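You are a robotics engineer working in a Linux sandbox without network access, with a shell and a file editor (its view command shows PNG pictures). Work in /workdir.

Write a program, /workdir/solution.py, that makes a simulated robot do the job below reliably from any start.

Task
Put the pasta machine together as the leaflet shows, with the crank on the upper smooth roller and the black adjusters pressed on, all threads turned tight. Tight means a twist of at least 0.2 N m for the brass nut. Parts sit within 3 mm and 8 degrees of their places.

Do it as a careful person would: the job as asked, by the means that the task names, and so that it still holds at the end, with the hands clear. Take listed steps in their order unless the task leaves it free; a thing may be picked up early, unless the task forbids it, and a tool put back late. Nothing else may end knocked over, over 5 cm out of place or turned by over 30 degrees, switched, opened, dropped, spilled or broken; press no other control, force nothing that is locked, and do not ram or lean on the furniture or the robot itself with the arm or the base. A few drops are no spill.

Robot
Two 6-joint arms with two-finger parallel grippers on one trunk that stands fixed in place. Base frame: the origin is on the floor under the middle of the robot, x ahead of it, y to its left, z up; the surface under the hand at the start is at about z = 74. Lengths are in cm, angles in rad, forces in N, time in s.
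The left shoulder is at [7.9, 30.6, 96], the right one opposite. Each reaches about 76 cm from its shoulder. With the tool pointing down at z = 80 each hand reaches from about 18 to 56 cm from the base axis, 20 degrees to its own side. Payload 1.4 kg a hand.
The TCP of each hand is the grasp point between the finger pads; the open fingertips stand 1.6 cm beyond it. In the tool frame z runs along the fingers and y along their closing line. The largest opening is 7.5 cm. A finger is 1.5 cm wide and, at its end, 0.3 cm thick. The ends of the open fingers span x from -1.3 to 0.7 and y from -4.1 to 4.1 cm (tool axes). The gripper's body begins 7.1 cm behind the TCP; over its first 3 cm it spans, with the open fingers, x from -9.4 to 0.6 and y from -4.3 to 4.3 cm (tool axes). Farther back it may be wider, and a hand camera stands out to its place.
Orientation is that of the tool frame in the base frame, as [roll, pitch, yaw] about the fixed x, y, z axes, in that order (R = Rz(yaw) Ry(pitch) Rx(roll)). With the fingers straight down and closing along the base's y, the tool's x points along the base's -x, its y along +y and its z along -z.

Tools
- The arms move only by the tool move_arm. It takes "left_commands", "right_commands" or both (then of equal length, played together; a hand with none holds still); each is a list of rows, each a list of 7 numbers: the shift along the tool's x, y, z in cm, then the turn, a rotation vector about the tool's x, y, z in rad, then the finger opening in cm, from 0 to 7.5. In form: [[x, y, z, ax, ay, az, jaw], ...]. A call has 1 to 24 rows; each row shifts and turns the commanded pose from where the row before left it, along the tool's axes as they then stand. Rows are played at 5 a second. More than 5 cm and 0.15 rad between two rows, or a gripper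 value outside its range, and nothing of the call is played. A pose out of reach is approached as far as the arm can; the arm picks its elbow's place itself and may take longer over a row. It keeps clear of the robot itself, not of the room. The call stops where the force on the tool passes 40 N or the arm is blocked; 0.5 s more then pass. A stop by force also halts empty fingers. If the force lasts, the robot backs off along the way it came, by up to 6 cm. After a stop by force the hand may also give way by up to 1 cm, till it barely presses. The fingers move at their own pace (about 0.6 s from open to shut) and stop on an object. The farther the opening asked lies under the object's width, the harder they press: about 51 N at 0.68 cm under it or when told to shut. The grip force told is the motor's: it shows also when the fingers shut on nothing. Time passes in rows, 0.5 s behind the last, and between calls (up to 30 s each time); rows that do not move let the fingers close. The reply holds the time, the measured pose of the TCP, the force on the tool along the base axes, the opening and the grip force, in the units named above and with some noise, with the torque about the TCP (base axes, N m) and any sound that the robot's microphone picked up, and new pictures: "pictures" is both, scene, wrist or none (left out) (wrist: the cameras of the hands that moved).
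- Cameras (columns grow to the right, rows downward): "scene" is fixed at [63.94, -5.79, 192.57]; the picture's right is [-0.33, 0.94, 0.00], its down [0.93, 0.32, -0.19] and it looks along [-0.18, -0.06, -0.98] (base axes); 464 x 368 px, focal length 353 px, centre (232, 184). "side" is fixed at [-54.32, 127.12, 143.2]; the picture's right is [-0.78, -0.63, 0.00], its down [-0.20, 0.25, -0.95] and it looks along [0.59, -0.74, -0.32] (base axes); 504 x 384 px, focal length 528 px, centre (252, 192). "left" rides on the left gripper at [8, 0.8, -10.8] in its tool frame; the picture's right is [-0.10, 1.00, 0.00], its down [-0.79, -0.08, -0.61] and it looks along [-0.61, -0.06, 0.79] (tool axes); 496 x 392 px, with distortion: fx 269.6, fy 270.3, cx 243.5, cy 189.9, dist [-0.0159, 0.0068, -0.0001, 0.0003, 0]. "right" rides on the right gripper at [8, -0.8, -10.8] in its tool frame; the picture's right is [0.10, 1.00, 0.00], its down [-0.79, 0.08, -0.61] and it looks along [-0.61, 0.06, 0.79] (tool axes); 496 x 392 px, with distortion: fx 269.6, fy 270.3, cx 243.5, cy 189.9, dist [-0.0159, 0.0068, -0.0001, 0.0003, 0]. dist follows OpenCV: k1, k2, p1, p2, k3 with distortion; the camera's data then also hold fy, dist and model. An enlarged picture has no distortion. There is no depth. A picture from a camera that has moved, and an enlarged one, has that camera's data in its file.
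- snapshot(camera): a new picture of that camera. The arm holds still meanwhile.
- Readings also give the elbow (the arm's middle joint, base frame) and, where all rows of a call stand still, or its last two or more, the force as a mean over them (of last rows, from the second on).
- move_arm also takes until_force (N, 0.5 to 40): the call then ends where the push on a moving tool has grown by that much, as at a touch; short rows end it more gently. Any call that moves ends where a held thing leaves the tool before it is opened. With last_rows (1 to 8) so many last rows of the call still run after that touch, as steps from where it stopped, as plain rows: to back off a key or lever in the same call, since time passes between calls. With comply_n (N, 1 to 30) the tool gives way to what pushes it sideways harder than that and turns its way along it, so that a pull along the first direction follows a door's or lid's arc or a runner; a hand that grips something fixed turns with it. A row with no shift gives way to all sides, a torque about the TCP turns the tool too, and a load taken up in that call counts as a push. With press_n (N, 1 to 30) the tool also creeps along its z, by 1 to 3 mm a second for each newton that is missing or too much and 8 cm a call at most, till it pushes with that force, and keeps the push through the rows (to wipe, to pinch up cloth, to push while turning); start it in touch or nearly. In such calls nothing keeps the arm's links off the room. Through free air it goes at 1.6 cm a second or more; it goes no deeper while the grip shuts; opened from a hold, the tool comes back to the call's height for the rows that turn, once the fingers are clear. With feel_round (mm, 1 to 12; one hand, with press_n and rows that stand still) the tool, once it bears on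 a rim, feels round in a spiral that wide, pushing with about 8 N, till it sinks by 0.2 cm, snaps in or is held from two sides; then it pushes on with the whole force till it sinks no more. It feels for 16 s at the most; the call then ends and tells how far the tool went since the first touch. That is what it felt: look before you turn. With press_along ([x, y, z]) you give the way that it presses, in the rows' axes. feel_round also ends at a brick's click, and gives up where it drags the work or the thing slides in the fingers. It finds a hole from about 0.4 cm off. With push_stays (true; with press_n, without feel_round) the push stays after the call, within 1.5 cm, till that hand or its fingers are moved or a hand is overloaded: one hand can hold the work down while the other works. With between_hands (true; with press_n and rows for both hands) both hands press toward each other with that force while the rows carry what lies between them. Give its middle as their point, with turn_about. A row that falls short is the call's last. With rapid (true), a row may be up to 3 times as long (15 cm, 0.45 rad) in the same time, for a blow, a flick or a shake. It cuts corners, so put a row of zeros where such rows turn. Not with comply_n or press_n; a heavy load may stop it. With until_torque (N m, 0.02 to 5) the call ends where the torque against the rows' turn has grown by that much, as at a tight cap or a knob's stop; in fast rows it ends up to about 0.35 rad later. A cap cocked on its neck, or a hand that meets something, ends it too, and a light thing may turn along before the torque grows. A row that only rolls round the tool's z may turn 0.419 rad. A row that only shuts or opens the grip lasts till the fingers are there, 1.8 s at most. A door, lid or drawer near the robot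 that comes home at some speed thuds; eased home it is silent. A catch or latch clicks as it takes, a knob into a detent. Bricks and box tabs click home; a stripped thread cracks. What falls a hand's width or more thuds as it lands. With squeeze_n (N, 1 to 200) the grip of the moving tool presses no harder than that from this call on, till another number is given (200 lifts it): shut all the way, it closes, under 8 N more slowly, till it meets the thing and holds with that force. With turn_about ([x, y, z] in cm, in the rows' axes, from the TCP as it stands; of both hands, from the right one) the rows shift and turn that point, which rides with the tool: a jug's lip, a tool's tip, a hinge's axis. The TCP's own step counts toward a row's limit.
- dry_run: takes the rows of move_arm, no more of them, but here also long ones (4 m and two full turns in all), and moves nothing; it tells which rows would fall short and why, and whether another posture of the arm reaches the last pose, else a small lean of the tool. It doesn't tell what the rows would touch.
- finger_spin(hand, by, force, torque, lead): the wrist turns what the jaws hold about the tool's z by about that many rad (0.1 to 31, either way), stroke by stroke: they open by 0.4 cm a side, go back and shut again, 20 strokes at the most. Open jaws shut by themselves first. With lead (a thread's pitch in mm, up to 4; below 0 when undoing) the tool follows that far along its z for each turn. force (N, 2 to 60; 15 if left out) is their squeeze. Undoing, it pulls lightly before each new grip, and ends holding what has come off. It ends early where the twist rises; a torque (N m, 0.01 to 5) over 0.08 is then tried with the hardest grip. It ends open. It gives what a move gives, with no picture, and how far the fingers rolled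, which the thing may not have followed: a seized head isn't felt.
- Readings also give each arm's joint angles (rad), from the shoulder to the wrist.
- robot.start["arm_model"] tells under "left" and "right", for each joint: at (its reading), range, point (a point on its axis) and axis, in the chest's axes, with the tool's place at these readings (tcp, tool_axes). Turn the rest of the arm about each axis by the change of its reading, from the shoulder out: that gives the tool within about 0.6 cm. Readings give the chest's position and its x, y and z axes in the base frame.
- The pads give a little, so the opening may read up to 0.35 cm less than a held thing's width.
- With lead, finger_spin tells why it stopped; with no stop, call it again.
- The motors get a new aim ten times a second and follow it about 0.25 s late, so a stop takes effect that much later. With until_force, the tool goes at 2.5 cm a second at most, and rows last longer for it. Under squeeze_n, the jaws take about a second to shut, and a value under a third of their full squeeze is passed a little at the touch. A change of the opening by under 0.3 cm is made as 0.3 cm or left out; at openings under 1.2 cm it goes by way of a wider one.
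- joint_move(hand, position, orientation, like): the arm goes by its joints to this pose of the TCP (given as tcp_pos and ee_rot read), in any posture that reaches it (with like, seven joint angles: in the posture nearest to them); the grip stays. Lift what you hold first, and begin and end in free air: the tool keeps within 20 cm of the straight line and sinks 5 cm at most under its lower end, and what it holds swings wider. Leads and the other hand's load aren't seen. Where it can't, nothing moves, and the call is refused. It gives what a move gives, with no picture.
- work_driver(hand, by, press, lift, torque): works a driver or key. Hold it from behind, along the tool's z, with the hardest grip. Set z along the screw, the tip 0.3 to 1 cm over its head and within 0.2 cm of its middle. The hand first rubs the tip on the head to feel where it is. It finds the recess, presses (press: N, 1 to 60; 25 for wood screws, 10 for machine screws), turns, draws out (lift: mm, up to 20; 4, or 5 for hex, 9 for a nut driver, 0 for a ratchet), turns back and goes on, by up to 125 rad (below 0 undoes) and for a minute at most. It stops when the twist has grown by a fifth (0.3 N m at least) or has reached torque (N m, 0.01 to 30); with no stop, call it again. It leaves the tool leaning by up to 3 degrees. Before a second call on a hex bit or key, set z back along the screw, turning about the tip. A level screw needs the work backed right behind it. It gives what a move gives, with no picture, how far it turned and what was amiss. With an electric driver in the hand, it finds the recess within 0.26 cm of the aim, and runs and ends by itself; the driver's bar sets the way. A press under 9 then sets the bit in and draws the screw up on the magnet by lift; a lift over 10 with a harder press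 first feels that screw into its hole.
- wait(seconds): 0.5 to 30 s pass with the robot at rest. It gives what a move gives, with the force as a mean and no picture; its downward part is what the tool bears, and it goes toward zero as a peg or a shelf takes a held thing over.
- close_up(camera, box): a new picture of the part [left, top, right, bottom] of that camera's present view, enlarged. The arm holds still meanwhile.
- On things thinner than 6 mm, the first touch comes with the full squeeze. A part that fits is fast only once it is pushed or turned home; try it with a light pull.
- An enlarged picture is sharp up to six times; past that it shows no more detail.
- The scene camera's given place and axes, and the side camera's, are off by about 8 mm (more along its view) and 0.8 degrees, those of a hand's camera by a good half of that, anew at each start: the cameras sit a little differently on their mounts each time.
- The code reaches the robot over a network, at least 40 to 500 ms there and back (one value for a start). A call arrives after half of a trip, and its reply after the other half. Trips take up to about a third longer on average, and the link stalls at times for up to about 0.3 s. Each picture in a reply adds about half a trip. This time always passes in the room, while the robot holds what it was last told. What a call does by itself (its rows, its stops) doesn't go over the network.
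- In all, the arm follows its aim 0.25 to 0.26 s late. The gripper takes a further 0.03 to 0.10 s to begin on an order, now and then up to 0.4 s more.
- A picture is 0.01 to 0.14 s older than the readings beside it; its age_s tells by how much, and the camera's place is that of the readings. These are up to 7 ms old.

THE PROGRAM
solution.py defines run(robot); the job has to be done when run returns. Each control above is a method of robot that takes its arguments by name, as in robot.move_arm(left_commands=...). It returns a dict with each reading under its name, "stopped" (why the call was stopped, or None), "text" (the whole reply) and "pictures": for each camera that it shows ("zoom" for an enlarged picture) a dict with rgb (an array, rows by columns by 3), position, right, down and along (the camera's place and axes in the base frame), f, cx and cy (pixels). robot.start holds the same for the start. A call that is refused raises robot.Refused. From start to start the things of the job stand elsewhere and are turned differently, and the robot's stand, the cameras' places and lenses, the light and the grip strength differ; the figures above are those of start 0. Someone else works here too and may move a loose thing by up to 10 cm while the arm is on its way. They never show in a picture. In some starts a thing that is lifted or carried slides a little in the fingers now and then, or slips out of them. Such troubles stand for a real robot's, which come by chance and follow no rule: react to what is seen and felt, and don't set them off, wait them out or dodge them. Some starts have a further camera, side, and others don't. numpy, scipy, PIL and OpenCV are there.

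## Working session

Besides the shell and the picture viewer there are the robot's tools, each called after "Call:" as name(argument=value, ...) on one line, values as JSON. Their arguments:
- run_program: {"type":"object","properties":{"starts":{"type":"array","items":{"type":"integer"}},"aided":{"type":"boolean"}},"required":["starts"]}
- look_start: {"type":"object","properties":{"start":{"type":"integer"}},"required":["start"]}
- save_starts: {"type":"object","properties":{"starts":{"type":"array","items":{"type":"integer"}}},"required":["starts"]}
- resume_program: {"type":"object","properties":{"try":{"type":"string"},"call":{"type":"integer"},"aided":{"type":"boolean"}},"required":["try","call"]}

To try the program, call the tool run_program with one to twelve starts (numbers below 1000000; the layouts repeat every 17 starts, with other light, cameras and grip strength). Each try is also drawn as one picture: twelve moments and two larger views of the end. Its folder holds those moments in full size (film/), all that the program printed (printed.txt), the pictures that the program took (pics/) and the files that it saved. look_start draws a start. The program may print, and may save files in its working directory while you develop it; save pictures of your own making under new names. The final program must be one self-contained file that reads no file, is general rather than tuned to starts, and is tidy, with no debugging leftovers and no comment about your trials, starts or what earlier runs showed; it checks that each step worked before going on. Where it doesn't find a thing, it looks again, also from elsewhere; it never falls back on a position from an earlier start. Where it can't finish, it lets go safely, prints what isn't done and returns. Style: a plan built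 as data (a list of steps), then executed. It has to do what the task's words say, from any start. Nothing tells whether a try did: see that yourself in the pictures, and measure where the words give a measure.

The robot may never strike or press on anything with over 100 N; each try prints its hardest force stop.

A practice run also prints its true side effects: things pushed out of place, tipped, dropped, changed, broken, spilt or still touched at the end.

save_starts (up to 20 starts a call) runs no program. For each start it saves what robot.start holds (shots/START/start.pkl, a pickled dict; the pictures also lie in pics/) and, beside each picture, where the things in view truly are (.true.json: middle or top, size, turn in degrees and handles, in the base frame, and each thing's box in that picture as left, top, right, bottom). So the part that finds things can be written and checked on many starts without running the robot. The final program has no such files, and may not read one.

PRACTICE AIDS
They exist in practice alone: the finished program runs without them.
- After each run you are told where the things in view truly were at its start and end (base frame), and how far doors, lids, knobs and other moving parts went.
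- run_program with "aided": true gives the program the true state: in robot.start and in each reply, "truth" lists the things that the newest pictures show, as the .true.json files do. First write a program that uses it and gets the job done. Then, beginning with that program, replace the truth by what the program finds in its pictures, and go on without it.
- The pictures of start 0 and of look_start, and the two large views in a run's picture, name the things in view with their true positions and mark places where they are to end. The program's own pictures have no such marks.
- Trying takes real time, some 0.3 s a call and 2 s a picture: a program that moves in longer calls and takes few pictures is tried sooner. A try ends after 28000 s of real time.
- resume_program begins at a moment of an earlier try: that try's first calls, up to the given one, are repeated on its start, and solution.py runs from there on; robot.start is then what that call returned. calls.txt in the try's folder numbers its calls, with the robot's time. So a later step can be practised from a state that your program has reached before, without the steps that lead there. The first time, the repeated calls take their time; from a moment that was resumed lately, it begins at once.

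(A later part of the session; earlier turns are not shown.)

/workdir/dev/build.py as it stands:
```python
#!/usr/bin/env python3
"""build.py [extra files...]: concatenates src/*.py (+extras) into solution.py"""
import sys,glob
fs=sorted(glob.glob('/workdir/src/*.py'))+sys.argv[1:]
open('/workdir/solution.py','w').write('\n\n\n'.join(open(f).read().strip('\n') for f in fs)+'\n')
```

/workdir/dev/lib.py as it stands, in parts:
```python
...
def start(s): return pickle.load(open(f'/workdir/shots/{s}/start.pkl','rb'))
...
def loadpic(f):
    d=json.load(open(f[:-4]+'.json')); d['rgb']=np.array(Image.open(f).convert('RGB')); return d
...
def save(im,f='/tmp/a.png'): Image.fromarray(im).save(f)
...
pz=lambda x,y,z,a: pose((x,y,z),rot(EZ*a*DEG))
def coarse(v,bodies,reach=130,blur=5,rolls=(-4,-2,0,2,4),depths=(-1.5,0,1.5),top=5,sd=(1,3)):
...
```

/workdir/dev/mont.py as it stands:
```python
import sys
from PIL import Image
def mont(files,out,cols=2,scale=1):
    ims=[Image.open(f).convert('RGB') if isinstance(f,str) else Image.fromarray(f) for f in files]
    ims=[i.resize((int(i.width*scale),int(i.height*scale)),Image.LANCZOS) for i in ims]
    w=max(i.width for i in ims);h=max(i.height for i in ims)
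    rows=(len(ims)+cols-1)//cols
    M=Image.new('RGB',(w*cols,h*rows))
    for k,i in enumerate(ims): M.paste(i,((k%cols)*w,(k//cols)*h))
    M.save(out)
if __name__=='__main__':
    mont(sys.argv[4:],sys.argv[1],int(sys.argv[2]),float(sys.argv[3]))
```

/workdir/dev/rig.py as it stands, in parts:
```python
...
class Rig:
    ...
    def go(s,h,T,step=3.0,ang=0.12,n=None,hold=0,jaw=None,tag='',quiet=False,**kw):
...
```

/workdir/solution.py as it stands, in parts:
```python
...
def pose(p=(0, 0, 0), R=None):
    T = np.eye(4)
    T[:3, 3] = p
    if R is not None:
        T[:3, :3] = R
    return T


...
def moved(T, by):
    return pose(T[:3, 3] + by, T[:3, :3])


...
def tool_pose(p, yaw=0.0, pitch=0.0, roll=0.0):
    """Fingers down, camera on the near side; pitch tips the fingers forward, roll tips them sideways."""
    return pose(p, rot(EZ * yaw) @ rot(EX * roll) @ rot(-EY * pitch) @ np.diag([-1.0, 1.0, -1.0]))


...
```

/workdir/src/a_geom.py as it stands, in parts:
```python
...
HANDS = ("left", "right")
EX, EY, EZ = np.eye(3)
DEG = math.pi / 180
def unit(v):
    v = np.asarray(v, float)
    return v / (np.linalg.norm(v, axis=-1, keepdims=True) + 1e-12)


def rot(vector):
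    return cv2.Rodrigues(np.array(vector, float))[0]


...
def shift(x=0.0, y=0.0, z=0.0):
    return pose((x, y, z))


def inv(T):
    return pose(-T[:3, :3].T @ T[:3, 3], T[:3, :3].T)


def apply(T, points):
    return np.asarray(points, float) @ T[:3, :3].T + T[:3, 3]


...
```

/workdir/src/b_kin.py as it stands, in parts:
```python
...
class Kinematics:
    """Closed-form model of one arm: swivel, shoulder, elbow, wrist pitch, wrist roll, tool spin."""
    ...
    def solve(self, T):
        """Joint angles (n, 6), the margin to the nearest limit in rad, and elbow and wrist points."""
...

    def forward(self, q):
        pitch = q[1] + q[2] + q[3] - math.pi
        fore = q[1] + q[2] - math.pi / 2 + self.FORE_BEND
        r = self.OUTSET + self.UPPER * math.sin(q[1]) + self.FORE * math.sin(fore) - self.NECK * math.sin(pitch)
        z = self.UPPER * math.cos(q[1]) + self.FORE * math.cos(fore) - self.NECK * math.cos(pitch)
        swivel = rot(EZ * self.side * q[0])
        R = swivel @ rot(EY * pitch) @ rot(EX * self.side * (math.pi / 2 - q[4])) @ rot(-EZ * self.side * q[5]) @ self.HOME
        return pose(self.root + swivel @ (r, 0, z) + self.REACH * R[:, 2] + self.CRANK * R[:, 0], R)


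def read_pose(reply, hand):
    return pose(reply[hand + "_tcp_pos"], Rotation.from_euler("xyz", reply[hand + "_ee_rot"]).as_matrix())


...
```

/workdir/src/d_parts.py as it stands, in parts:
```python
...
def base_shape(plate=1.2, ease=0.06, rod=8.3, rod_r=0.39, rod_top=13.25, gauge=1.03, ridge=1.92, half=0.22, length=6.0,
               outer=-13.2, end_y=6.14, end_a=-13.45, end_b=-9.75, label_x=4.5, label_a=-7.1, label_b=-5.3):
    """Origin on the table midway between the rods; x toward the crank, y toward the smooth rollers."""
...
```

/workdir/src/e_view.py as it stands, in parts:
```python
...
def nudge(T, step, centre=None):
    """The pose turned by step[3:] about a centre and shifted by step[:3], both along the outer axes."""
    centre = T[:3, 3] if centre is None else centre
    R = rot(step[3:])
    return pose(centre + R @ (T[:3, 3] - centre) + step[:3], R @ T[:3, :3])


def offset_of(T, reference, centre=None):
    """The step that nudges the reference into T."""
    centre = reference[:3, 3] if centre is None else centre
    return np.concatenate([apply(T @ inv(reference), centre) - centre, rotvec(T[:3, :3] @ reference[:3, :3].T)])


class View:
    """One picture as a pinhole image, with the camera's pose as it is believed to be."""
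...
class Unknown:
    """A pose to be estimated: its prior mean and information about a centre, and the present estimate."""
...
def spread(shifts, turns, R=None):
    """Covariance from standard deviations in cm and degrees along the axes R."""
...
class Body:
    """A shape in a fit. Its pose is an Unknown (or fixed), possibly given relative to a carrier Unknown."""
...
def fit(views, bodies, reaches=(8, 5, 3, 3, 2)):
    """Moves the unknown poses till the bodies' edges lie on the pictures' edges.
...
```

```bash
cd /workdir/dev; cat > /tmp/c.py <<'E'
from lib import *
from scipy.optimize import least_squares
C=pickle.load(open('/tmp/cams.pkl','rb')); L=[l for l in pickle.load(open('../runs/009_start2/log.pkl','rb')) if l[2].get('pic')]
st=start(2); Bc=np.array([45.5,1,76.])
for h,sl in (('left',slice(0,20)),('right',slice(20,40))):
    k=Kinematics(st,h); print(h); D=[]
    for (T,T0,cov,cen),(hh,cmd,r) in list(zip(C,L))[sl]:
        Tt=read_pose(r,h); Tc=inv(Tt)@T0; q,_,pts=k.solve(Tt); q=q[0]; qc=k.solve(cmd)[0][0]
        out=unit((pts[0,2]-k.root)*(1,1,0)); rr=lambda p:(p-k.root)@out
        com=apply(Tt,(-4.4,0,-11)); e,w=rr(pts[0,0]),rr(pts[0,1]); g=rr(com)
        tau=np.array([1.5*(e-2)/2+1.2*((e+w)/2-2)+1.3*(g-2),1.2*(w-e)/2+1.3*(g-e),1.3*(g-w),1.0*(com-pts[0,2])@np.cross(EZ,out)])*.098
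        D.append((q,Tc,T,np.linalg.cholesky(np.linalg.inv(cov)).T,np.tanh((q-qc)/.008),tau))
    def res(x,use,raw=False):
        o=[]
        for q,Tc,T,W,s,tau in D:
            dq=x[:6]*use[0]+use[2]*x[12:18]*s+use[3]*np.r_[0,x[18:22]*tau,0]
            P=nudge(k.forward(q+dq)@nudge(np.eye(4),x[6:12]*use[1])@Tc,x[22:28]*use[4],Bc)
            e=offset_of(P,T); o.append(offset_of(P,T,Bc) if raw else W@e)
        if raw: return np.array(o)
        return np.r_[np.concatenate(o),x/np.r_[[.03]*6,[.5]*3,[.03]*3,[.01]*6,[.003]*4,.1,.1,.05,.001,.001,.01]]
    for use in ((1,1,0,0,1),(1,1,1,0,1),(1,1,0,1,1),(1,1,1,1,1)):
        s=least_squares(res,np.zeros(28),args=(use,),loss='soft_l1'); e=res(s.x,use,True)
        print(use,'cost %.0f'%s.cost,'rms',np.median(abs(e[:,:3]),0)*1.5,np.median(abs(e[:,3:]),0)/DEG*1.5)
    x=s.x; print('dq',x[:6],'mount',x[6:12],'\nback',x[12:18]*1000,'flex',x[18:22]*1000,'base',x[22:28])
E
python3 - < /tmp/c.py
python3 - <<'E'
from lib import *
L=pickle.load(open('../runs/009_start2/log.pkl','rb'))+pickle.load(open('../runs/006_start2/log.pkl','rb'))
st=start(2); k=Kinematics(st,'right')
def jac(q):
    T=k.forward(q); return np.array([offset_of(k.forward(q+1e-5*e),T)/1e-5*[.01,.01,.01,1,1,1] for e in np.eye(6)]).T
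X=[];Y=[]
i0=[i for i,l in enumerate(L) if l[2]['stopped']][0]
for h,cmd,r in L[:i0]:
    if h!='right' or 'right_mean force' not in r: continue
    q=k.solve(read_pose(r,h))[0][0]; qc=k.solve(cmd)[0][0]; tau=jac(q).T@np.r_[r['right_mean force'],r['right_moment']]
    X.append(q-qc);Y.append(tau)
X=np.array(X);Y=np.array(Y)
for j in range(6):
    a=np.polyfit(X[:,j],Y[:,j],1); print(j,a,np.std(Y[:,j]-np.polyval(a,X[:,j])))
print(np.c_[X[-5:]*1000,Y[-5:]]); print(L[i0][2]['stopped']); print(np.array([l[2]['right_moment'] for l in L[i0-3:i0]]))
E
```

```text
left
(1, 1, 0, 0, 1) cost 179 rms [0.062 0.048 0.076] [0.103 0.154 0.128]
(1, 1, 1, 0, 1) cost 128 rms [0.026 0.035 0.048] [0.107 0.11  0.091]
(1, 1, 0, 1, 1) cost 169 rms [0.054 0.027 0.059] [0.115 0.146 0.107]
(1, 1, 1, 1, 1) cost 114 rms [0.021 0.03  0.049] [0.109 0.143 0.103]
dq [ 0.005 -0.014  0.021  0.022  0.026  0.021] mount [-0.738 -0.211  0.477 -0.001  0.002 -0.016] 
back [ 2.933  1.851  0.768  0.67   1.176 -0.276] flex [ 1.182 -0.874  5.625 -2.345] base [ 0.892 -0.11  -0.033  0.001 -0.006  0.   ]
right
(1, 1, 0, 0, 1) cost 168 rms [0.091 0.062 0.063] [0.139 0.128 0.178]
(1, 1, 1, 0, 1) cost 107 rms [0.05  0.029 0.048] [0.104 0.1   0.102]
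(1, 1, 0, 1, 1) cost 160 rms [0.073 0.072 0.059] [0.14  0.138 0.184]
(1, 1, 1, 1, 1) cost 101 rms [0.046 0.044 0.049] [0.097 0.09  0.124]
dq [-0.01   0.001  0.008  0.005 -0.013 -0.019] mount [ 0.486 -0.381 -0.276  0.     0.007 -0.012] 
back [3.689 1.769 0.79  0.483 1.241 1.735] flex [ 0.59   0.304  1.772 -2.341] base [ 0.223  0.068  0.    -0.005 -0.006  0.006]
0 [2.671 0.024] 0.1392684242574596
1 [33.127  0.182] 1.0565553240471877
2 [40.665 -0.058] 0.3682196362261657
3 [2.501 0.221] 0.4710756982546088
4 [ 1.781 -0.01 ] 0.04872286367642682
5 [ 2.3   -0.022] 0.04219414415432893
[[  3.481 -17.072  -8.572  22.084  17.94   17.086  -0.074  -0.101  -0.092  -0.014   0.015   0.046]
 [  2.001 -22.228  -5.347  17.865  16.427  16.6    -0.024  -0.248  -0.182   0.005   0.057   0.007]
 [  2.389 -25.49   -5.206  15.992  16.82   15.983   0.108  -0.221  -0.198  -0.024  -0.073   0.029]
 [  2.621 -44.437  -9.328  41.058  16.663  16.217  -0.073  -2.123  -0.854   0.537   0.034   0.014]
 [  2.962 -98.184 -25.8   122.391  17.775  15.567  -0.25   -6.563  -2.507   1.51    0.152  -0.042]]
stopped in row 3 (right hand): the force on the tool passed its limit at 41 N (the readings are from after the stop); the commanded pose is now the measured one
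[[ 0.    0.02 -0.01]
 [-0.02  0.09 -0.03]
 [-0.02 -0.09 -0.02]]
```

```bash
cd /workdir
cat > /tmp/e.py <<'E'
def run(robot):
    g=Rig(robot); t0=time.time(); h='right'; k=g.kin[h]
    g.go('left',tool_pose((25,40,100)),quiet=True)
    T=tool_pose((43,-8,90),40*DEG,10*DEG); g.go(h,moved(T,(0,0,6))); g.go(h,T,hold=3); q=k.solve(T)[0][0]
    def pic(): robot.close_up(camera=h,box=[130,10,370,200]); g.log[-1][2]['pic']=True
    for j,seq in ((0,[.02,.004,-.012,-.004,-.004,-.004,-.004,-.004,.008,.008,.004,.004]),(1,[.05,.01,-.025,-.015,-.008,-.008,-.008,.025,.015,.008,.008])):
        for d in seq:
            q[j]+=d; g.go(h,k.forward(q),hold=1,quiet=True); pic()
    g.go(h,tool_pose((35,-28,92)))
    T=tool_pose((45.5,-13,78),90*DEG,20*DEG); g.go(h,moved(T,(0,0,12)),jaw=0); g.go(h,T,hold=3)
    for y in (2,4,6,8,10,12,14,16,18): 
        r=g.go(h,moved(T,(0,y,0)),hold=2,tag='push%d'%y)
        if r['stopped']: break
    M=read_pose(g.last,h); P=pose(M[:3,3]+(0,-4,3),M[:3,:3]); g.go(h,moved(g.cmd[h],(0,-6,3)))
    for P in (tool_pose((38,-20,95),.3,.3),tool_pose((35,-25,95),0,.1)):
        r=robot.joint_move(hand=h,position=P[:3,3].tolist(),orientation=Rotation.from_matrix(P[:3,:3]).as_euler('xyz').tolist()); print(r['text'][:200])
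        g.cmd[h]=P; print((k.solve(read_pose(r,h))[0]-k.solve(P)[0])*1000); qq=k.solve(P)[0][0]
        for sg in (1,-1):
            r=g.go(h,k.forward(qq+sg*.08),hold=4,n=6); print((k.solve(read_pose(r,h))[0]-qq-sg*.08)*1000)
    print(time.time()-t0); g.save()
E
python3 dev/build.py dev/rig.py /tmp/e.py
```

```text
(no output)
```

Call:
run_program(starts=[2])

```text
start 2: the program ran to its end; ended at 63 s after 63 calls; force stops 1, the hardest at 40 N; side effects: none; picture: runs/010_start2/film.png
truly, at the start (base frame, cm): machine base middle [45.5, 2.8, 80.6], turned -90.0 degrees; smooth roller middle [35.2, 31.5, 76.6], turned -90.0 degrees; ribbed roller middle [41.7, 31.5, 76.6], turned -90.0 degrees; smooth roller middle [48.2, 31.5, 76.6], turned -90.0 degrees; ribbed roller middle [28.7, 31.5, 76.6], turned -90.0 degrees; slide block middle [33.7, 13.7, 75.0], turned -24.0 degrees; slide block middle [27.6, 16.7, 75.0], turned 135.0 degrees; side frame middle [58.3, -24.1, 79.9], turned -115.0 degrees; top bar middle [29.6, -15.5, 75.1], turned -116.0 degrees; slide block middle [32.9, 7.6, 75.0], turned 166.0 degrees; slide block middle [41.1, -12.7, 75.0], turned -22.0 degrees; side frame middle [55.3, -30.5, 79.9], turned -115.0 degrees; top bar middle [38.1, -38.4, 75.1], turned -19.0 degrees; gear guard middle [58.0, 26.8, 79.4], turned -10.0 degrees; crank handle middle [29.5, -2.8, 75.0], turned -91.0 degrees; brass nut middle [58.1, 4.0, 74.9], turned 162.0 degrees
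truly, at the end (base frame, cm): machine base middle [46.1, 5.2, 80.6], turned -88.0 degrees; smooth roller middle [35.2, 31.5, 76.6], turned -90.0 degrees; ribbed roller middle [41.7, 31.5, 76.6], turned -90.0 degrees; smooth roller middle [48.2, 31.5, 76.6], turned -90.0 degrees; ribbed roller middle [28.7, 31.5, 76.6], turned -90.0 degrees; slide block middle [33.7, 13.7, 75.0], turned -24.0 degrees; slide block middle [27.6, 16.7, 75.0], turned 135.0 degrees; side frame middle [58.3, -24.1, 79.9], turned -115.0 degrees; top bar middle [29.6, -15.5, 75.1], turned -116.0 degrees; slide block middle [32.9, 7.6, 75.0], turned 166.0 degrees; slide block middle [41.1, -12.7, 75.0], turned -22.0 degrees; side frame middle [55.3, -30.5, 79.9], turned -115.0 degrees; top bar middle [38.1, -38.4, 75.1], turned -19.0 degrees; gear guard middle [58.0, 26.8, 79.4], turned -10.0 degrees; crank handle middle [29.5, -2.8, 75.0], turned -91.0 degrees; brass nut middle [58.1, 4.0, 74.9], turned 162.0 degrees
```

```bash
cd /workdir; cat runs/010*/log.txt | cut -c1-150 | grep -v '^left\|^time'; cd dev; python3 - <<'E'
from lib import *
Z=sorted(glob.glob('../runs/010_start2/pics/*zoom.png')); L=[l for l in pickle.load(open('../runs/010_start2/log.pkl','rb')) if l[2].get('pic')]
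B=pz(45.5,2.8,74,-90)@shift(1.8); k=Kinematics(start(2),'right'); S=base_shape(); h='right'
for i,(f,(hh,cmd,r)) in enumerate(zip(Z,L)):
    v=View(loadpic(f)); Tt=read_pose(r,h); q=k.solve(Tt)[0][0]; qc=k.solve(cmd)[0][0]
    if i==0:
        su,cam=coarse(v,[Body(S,B)],reach=60,blur=4); M=inv(Tt)@v.stated; E0=v.T@inv(v.stated)
    v.T=E0@v.stated; T1=v.T
    Jq=np.array([offset_of(E0@k.forward(q+1e-5*e)@M,E0@k.forward(q)@M)/1e-5 for e in np.eye(6)]).T
    j=0 if i<12 else 1
    cam=Unknown(v.T,np.outer(Jq[:,j],Jq[:,j])*.02**2+spread(.003,.003)); b=Body(S,B); fit([(v,cam)],[b],(6,4,3,2,2,2))
    if i==11: E0=v.T@inv(v.stated)
    print(j,'cmd %.1f q %.1f lag %.1f true-read %.2f  sup %.2f'%(qc[j]*1e3,q[j]*1e3,(q-qc)[j]*1e3,1e3*np.linalg.lstsq(Jq[:,j:j+1],cam.offset)[0][0],b.support))
E
```

```text
 t5.5 r at [42.39 -8.56 96.28] err [-0.61 -0.56  0.28] rot [-0.44  0.13 -1.97] F [-2.6, -1.0, -2.4] w 7.51 
 t7.1 r at [43.08 -8.15 91.16] err [ 0.08 -0.15  1.16] rot [ 0.1  -1.06 -1.17] F [1.1, 0.2, 1.7] w 7.51 
 t38.9 r at [ 35.7  -27.88  91.54] err [ 0.7   0.12 -0.46] rot [ 0.44 -0.4   1.3 ] F [2.1, 0.7, 0.0] w 7.51 
 t42.4 r at [ 45.71 -13.38  90.43] err [ 0.21 -0.38  0.43] rot [-0.43 -1.05 -2.68] F [-2.1, -0.2, -0.3] w 0.0 
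 t44.4 r at [ 45.34 -13.41  79.6 ] err [-0.16 -0.41  1.6 ] rot [-0.57  0.58 -1.01] F [0.3, -3.4, 5.2] w 0.0 
push2 t45.7 r at [ 45.29 -13.23  79.62] err [-0.21 -2.23  1.62] rot [-0.68  0.69 -0.97] F [-4.9, -9.3, 6.6] w 0.0 
push4 t47.0 r at [ 45.21 -12.78  80.02] err [-0.29 -3.78  2.02] rot [-2.78  1.56 -2.09] F [-5.1, -14.4, 10.0] w 0.0 
push6 t48.2 r at [ 45.44 -11.77  80.52] err [-0.06 -4.77  2.52] rot [-4.37  1.64 -3.14] F [-5.1, -17.4, 10.3] w 0.0 
push8 t49.3 r at [ 46.06 -10.82  80.59] err [ 0.56 -5.82  2.59] rot [-4.39  0.89 -3.55] F [1.4, 0.7, -0.8] w 0.0 stopped in row 3 (right hand): the fo
 t50.6 r at [ 45.97 -16.98  83.39] err [ 0.47 -5.98  2.39] rot [-5.44  1.59 -4.57] F [1.9, 0.1, 0.0] w 0.0 
le
[[  7.64  12.48 -22.02  -8.54 -25.6  -82.6 ]]
 t54.5 r at [ 34.14 -19.77  91.4 ] err [0.89 0.31 0.69] rot [ 1.77 -2.17  0.8 ] F [0.2, -0.1, -0.8] w 0.0 
[[ -7.63 -16.02 -13.8  -18.35 -16.44 -20.34]]
 t57.2 r at [ 41.27 -20.91  99.08] err [-0.84 -0.1  -1.56] rot [-1.07  3.35 -0.82] F [0.2, 0.7, 0.1] w 0.0 
[[ 7.28 19.92 21.59 18.41 14.91 16.51]]
[[  4.34 -12.5  -11.33 -50.27 -22.92 -45.13]]
 t60.8 r at [ 31.33 -24.51  92.27] err [0.82 0.17 0.52] rot [ 1.4  -2.46  0.23] F [0.8, -0.4, 0.4] w 0.0 
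[[ -7.   -18.53 -12.07 -17.93 -12.41 -12.63]]
 t63.4 r at [ 38.18 -26.12  98.34] err [-0.84 -0.05 -1.23] rot [-0.92  3.38 -0.59] F [-0.3, -0.5, -1.0] w 0.0 
[[ 6.78 21.32 17.47 20.58 15.99 12.81]]
56.334532260894775
0 cmd 561.9 q 556.8 lag -5.0 true-read -0.04  sup 0.77
0 cmd 565.9 q 559.8 lag -6.0 true-read 0.02  sup 0.76
0 cmd 553.9 q 555.3 lag 1.4 true-read 3.81  sup 0.76
0 cmd 549.9 q 554.1 lag 4.2 true-read 5.98  sup 0.74
0 cmd 545.9 q 553.3 lag 7.5 true-read 6.42  sup 0.75
0 cmd 541.9 q 550.4 lag 8.5 true-read 6.61  sup 0.76
0 cmd 537.9 q 547.7 lag 9.9 true-read 6.51  sup 0.76
0 cmd 533.9 q 542.5 lag 8.7 true-read 6.58  sup 0.76
0 cmd 541.9 q 544.2 lag 2.4 true-read 5.14  sup 0.76
0 cmd 549.9 q 548.4 lag -1.4 true-read 1.14  sup 0.77
0 cmd 553.9 q 548.9 lag -4.9 true-read 0.75  sup 0.76
0 cmd 557.9 q 551.2 lag -6.6 true-read 0.11  sup 0.76
1 cmd 706.2 q 683.4 lag -22.8 true-read -1.64  sup 0.81
1 cmd 716.2 q 686.2 lag -30.1 true-read -1.81  sup 0.82
1 cmd 691.2 q 685.9 lag -5.3 true-read -0.40  sup 0.83
1 cmd 676.2 q 686.1 lag 9.9 true-read 0.33  sup 0.81
1 cmd 668.2 q 684.8 lag 16.6 true-read 0.87  sup 0.80
1 cmd 660.2 q 684.6 lag 24.4 true-read 1.44  sup 0.79
1 cmd 652.2 q 683.5 lag 31.3 true-read 2.13  sup 0.77
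1 cmd 677.2 q 684.1 lag 6.9 true-read 0.25  sup 0.80
1 cmd 692.2 q 684.2 lag -8.0 true-read -0.32  sup 0.81
1 cmd 700.2 q 686.4 lag -13.8 true-read -0.99  sup 0.82
1 cmd 708.2 q 687.3 lag -20.9 true-read -2.03  sup 0.82
```

```bash
cd /workdir; python3 - <<'E'
s=open('src/b_kin.py').read()
a=s.index('    def forward'); b=s.index('def read_pose')
s=s[:a]+'''    def chain(self, q):
        """The tool's pose, and a point on each joint's axis and the axis."""
        pitch = q[1] + q[2] + q[3] - math.pi
        fore = q[1] + q[2] - math.pi / 2 + self.FORE_BEND
        swivel = rot(EZ * self.side * q[0])
        out, across = swivel[:, 0], swivel[:, 1]
        shoulder = self.root + self.OUTSET * out
        elbow = shoulder + self.UPPER * (math.sin(q[1]) * out + math.cos(q[1]) * EZ)
        wrist = elbow + self.FORE * (math.sin(fore) * out + math.cos(fore) * EZ)
        neck = swivel @ rot(EY * pitch)
        centre = wrist - self.NECK * neck[:, 2]
        R = neck @ rot(EX * self.side * (math.pi / 2 - q[4])) @ rot(-EZ * self.side * q[5]) @ self.HOME
        axes = np.array([self.side * EZ, across, across, across, -self.side * neck[:, 0], self.side * R[:, 2]])
        T = pose(centre + self.REACH * R[:, 2] + self.CRANK * R[:, 0], R)
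        return T, np.array([self.root, shoulder, elbow, wrist, centre, centre]), axes

    def forward(self, q):
        return self.chain(q)[0]

    def jacobian(self, q, point):
        """Shift of a point that rides on the tool, and the turn, per rad of each joint (6 x 6)."""
        _, origins, axes = self.chain(q)
        return np.vstack([np.cross(axes, point - origins).T, axes.T])

    def holding_torque(self, q):
        """What the motors give to carry the arm's own weight, in N m."""
        T, origins, axes = self.chain(q)
        masses = ((1, 1.2, (origins[1] + origins[2]) / 2), (2, 0.85, (origins[2] + origins[3]) / 2), (3, 0.45, origins[3]),
                  (4, 0.4, origins[4]), (5, 0.7, apply(T, (-self.CRANK, 0, -10))))
        return sum((np.arange(6) <= link) * np.cross(axes, at - origins)[:, 2] * mass * 0.0981 for link, mass, at in masses)


'''+s[b:]
open('src/b_kin.py','w').write(s)
E
cd dev; cat > /tmp/c.py <<'E'
from lib import *
from scipy.optimize import least_squares
C=pickle.load(open('/tmp/cams.pkl','rb')); L=[l for l in pickle.load(open('../runs/009_start2/log.pkl','rb')) if l[2].get('pic')]
st=start(2); Bc=np.array([45.5,1,76.]); KP=np.array([80,80,80,12,10,10.]); D={}
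for h,sl in (('left',slice(0,20)),('right',slice(20,40))):
    k=Kinematics(st,h); D[h]=[]
    for (T,T0,cov,cen),(hh,cmd,r) in list(zip(C,L))[sl]:
        Tt=read_pose(r,h); Tc=inv(Tt)@T0; q=k.solve(Tt)[0][0]; qc=k.solve(cmd)[0][0]
        D[h].append((q,Tc,T,np.linalg.cholesky(np.linalg.inv(cov)).T,k.holding_torque(q),KP*(qc-q)))
print(np.array([d[4] for d in D['left'][:6]]))
for t0 in (.05,.1,.25):
  for h in HANDS:
    k=Kinematics(st,h)
    def res(x,raw=False):
        o=[]
        for q,Tc,T,W,tg,tl in D[h]:
            tau=tg+tl; dq=x[:6]-x[12:18]*np.tanh(tau/np.array([.25,.25,.25,t0,t0,t0]))-x[18:24]*tau
            P=nudge(k.forward(q+dq)@nudge(np.eye(4),x[6:12])@Tc,x[24:30],Bc)
            o.append(offset_of(P,T,Bc) if raw else W@offset_of(P,T))
        if raw: return np.array(o)
        return np.r_[np.concatenate(o),(x-np.r_[np.zeros(12),[.003]*6,[.0008]*6,np.zeros(6)])/np.r_[[.03]*6,[.5]*3,[.01]*3,[.003]*6,[.001]*3,[.005]*3,.1,.1,.05,.001,.001,.01]]
    s=least_squares(res,np.zeros(30),loss='soft_l1'); e=res(s.x,True); x=s.x
    print(t0,h,'cost %.0f'%s.cost,'rms',np.median(abs(e[:,:3]),0)*1.5,np.median(abs(e[:,3:]),0)/DEG*1.5,'\n  dq',x[:6],'mount',x[6:12],'\n  play',x[12:18]*1000,'flex',x[18:24]*1000,'base',x[24:])
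E
python3 - < /tmp/c.py
```

```text
[[  0.     -8.288  -5.068  -0.245  -0.165  -0.   ]
 [  0.     -7.948  -5.135  -0.26    0.003  -0.   ]
 [  0.     -7.694  -5.04   -0.163   0.117  -0.   ]
 [  0.     -5.914  -5.205  -0.373   0.219  -0.   ]
 [  0.     -8.164  -5.22   -0.436  -0.181  -0.   ]
 [  0.    -10.115  -5.117  -0.23   -0.165  -0.   ]]
0.05 left cost 103 rms [0.025 0.033 0.041] [0.084 0.113 0.09 ] 
  dq [ 0.005 -0.011  0.006  0.026  0.026  0.036] mount [-0.711 -0.136  0.47  -0.     0.001 -0.002] 
  play [2.479 2.893 3.058 0.554 2.373 0.061] flex [ 0.771  0.87   0.525  3.655 -1.127  1.812] base [ 0.874 -0.104 -0.021  0.    -0.007 -0.001]
0.05 right cost 86 rms [0.034 0.022 0.033] [0.107 0.081 0.116] 
  dq [-0.01  -0.001  0.003  0.011 -0.013 -0.03 ] mount [ 0.478 -0.34  -0.309 -0.     0.006 -0.002] 
  play [ 3.003  2.993  3.029 -4.152  3.241  1.669] flex [-0.604  0.577  0.161  3.108 -7.964  1.744] base [ 0.227  0.07  -0.024 -0.005 -0.007  0.005]
0.1 left cost 100 rms [0.023 0.034 0.044] [0.091 0.111 0.094] 
  dq [ 0.005 -0.011  0.006  0.025  0.026  0.036] mount [-0.72  -0.143  0.456 -0.     0.002 -0.002] 
  play [2.473 2.9   3.058 0.497 3.277 0.409] flex [ 0.852  0.834  0.466  3.45  -4.038  1.149] base [ 0.854 -0.101 -0.025  0.    -0.007 -0.001]
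0.1 right cost 84 rms [0.036 0.023 0.042] [0.103 0.058 0.106] 
  dq [-0.009 -0.     0.002  0.01  -0.013 -0.03 ] mount [ 0.482 -0.347 -0.378 -0.001  0.006 -0.002] 
  play [ 3.241  2.999  3.018 -3.297  4.192  1.837] flex [ -0.425   0.705   0.259   3.802 -11.058   0.913] base [ 0.298  0.078 -0.022 -0.004 -0.008  0.004]
0.25 left cost 99 rms [0.02  0.031 0.041] [0.108 0.107 0.085] 
  dq [ 0.005 -0.01   0.005  0.026  0.026  0.036] mount [-0.727 -0.149  0.441 -0.     0.002 -0.002] 
  play [2.557 2.906 3.054 0.682 7.077 1.59 ] flex [  0.724   0.817   0.449   3.08  -11.91    0.09 ] base [ 0.867 -0.099 -0.028 -0.    -0.008 -0.001]
0.25 right cost 88 rms [0.033 0.026 0.039] [0.099 0.039 0.098] 
  dq [-0.009 -0.001  0.002  0.008 -0.013 -0.03 ] mount [ 0.484 -0.362 -0.384 -0.001  0.006 -0.002] 
  play [ 3.396  2.994  3.021 -2.918  7.767  2.79 ] flex [ -0.386   0.761   0.336   5.506 -17.728   0.704] base [ 0.321  0.081 -0.007 -0.004 -0.009  0.004]
```

```bash
cd /workdir; ls -la . src dev runs; wc -l src/* dev/*
```

```text
.:
total 72
drwxr-xr-x  8 agent agent  4096 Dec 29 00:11 .
drwxr-xr-x 22 root  root   4096 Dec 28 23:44 ..
drwxr-xr-x  2 agent agent  4096 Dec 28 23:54 dev
drwxr-xr-x  2 agent agent  4096 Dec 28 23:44 pics
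drwxr-xr-x 10 agent agent  4096 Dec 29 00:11 runs
drwxr-xr-x 24 agent agent  4096 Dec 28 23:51 shots
-rw-r--r--  1 agent agent 35176 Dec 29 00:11 solution.py
drwxr-xr-x  2 agent agent  4096 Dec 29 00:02 src
drwxr-xr-x  3 agent agent  4096 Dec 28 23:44 start0

dev:
total 28
drwxr-xr-x 2 agent agent 4096 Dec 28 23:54 .
drwxr-xr-x 8 agent agent 4096 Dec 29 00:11 ..
-rw-r--r-- 1 agent agent  275 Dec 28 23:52 build.py
-rw-r--r-- 1 agent agent 4536 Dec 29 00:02 lib.py
-rw-r--r-- 1 agent agent  568 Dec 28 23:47 mont.py
-rw-r--r-- 1 agent agent 2420 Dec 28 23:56 rig.py

runs:
total 40
drwxr-xr-x 10 agent agent 4096 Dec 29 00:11 .
drwxr-xr-x  8 agent agent 4096 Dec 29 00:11 ..
drwxr-xr-x  4 agent agent 4096 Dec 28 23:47 002_start0
drwxr-xr-x  4 agent agent 4096 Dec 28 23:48 003_start1
drwxr-xr-x  4 agent agent 4096 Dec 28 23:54 005_start2
drwxr-xr-x  4 agent agent 4096 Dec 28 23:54 006_start2
drwxr-xr-x  4 agent agent 4096 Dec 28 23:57 007_start2
drwxr-xr-x  4 agent agent 4096 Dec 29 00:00 008_start2
drwxr-xr-x  4 agent agent 4096 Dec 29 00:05 009_start2
drwxr-xr-x  4 agent agent 4096 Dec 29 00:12 010_start2

src:
total 52
drwxr-xr-x 2 agent agent  4096 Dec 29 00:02 .
drwxr-xr-x 8 agent agent  4096 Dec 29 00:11 ..
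-rw-r--r-- 1 agent agent  1868 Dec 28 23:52 a_geom.py
-rw-r--r-- 1 agent agent  4678 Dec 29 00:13 b_kin.py
-rw-r--r-- 1 agent agent  8375 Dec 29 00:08 c_shape.py
-rw-r--r-- 1 agent agent  5343 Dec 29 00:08 d_parts.py
-rw-r--r-- 1 agent agent 12229 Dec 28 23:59 e_view.py
   78 src/a_geom.py
   86 src/b_kin.py
  155 src/c_shape.py
   85 src/d_parts.py
  245 src/e_view.py
    5 dev/build.py
   72 dev/lib.py
   12 dev/mont.py
   41 dev/rig.py
  779 total
```

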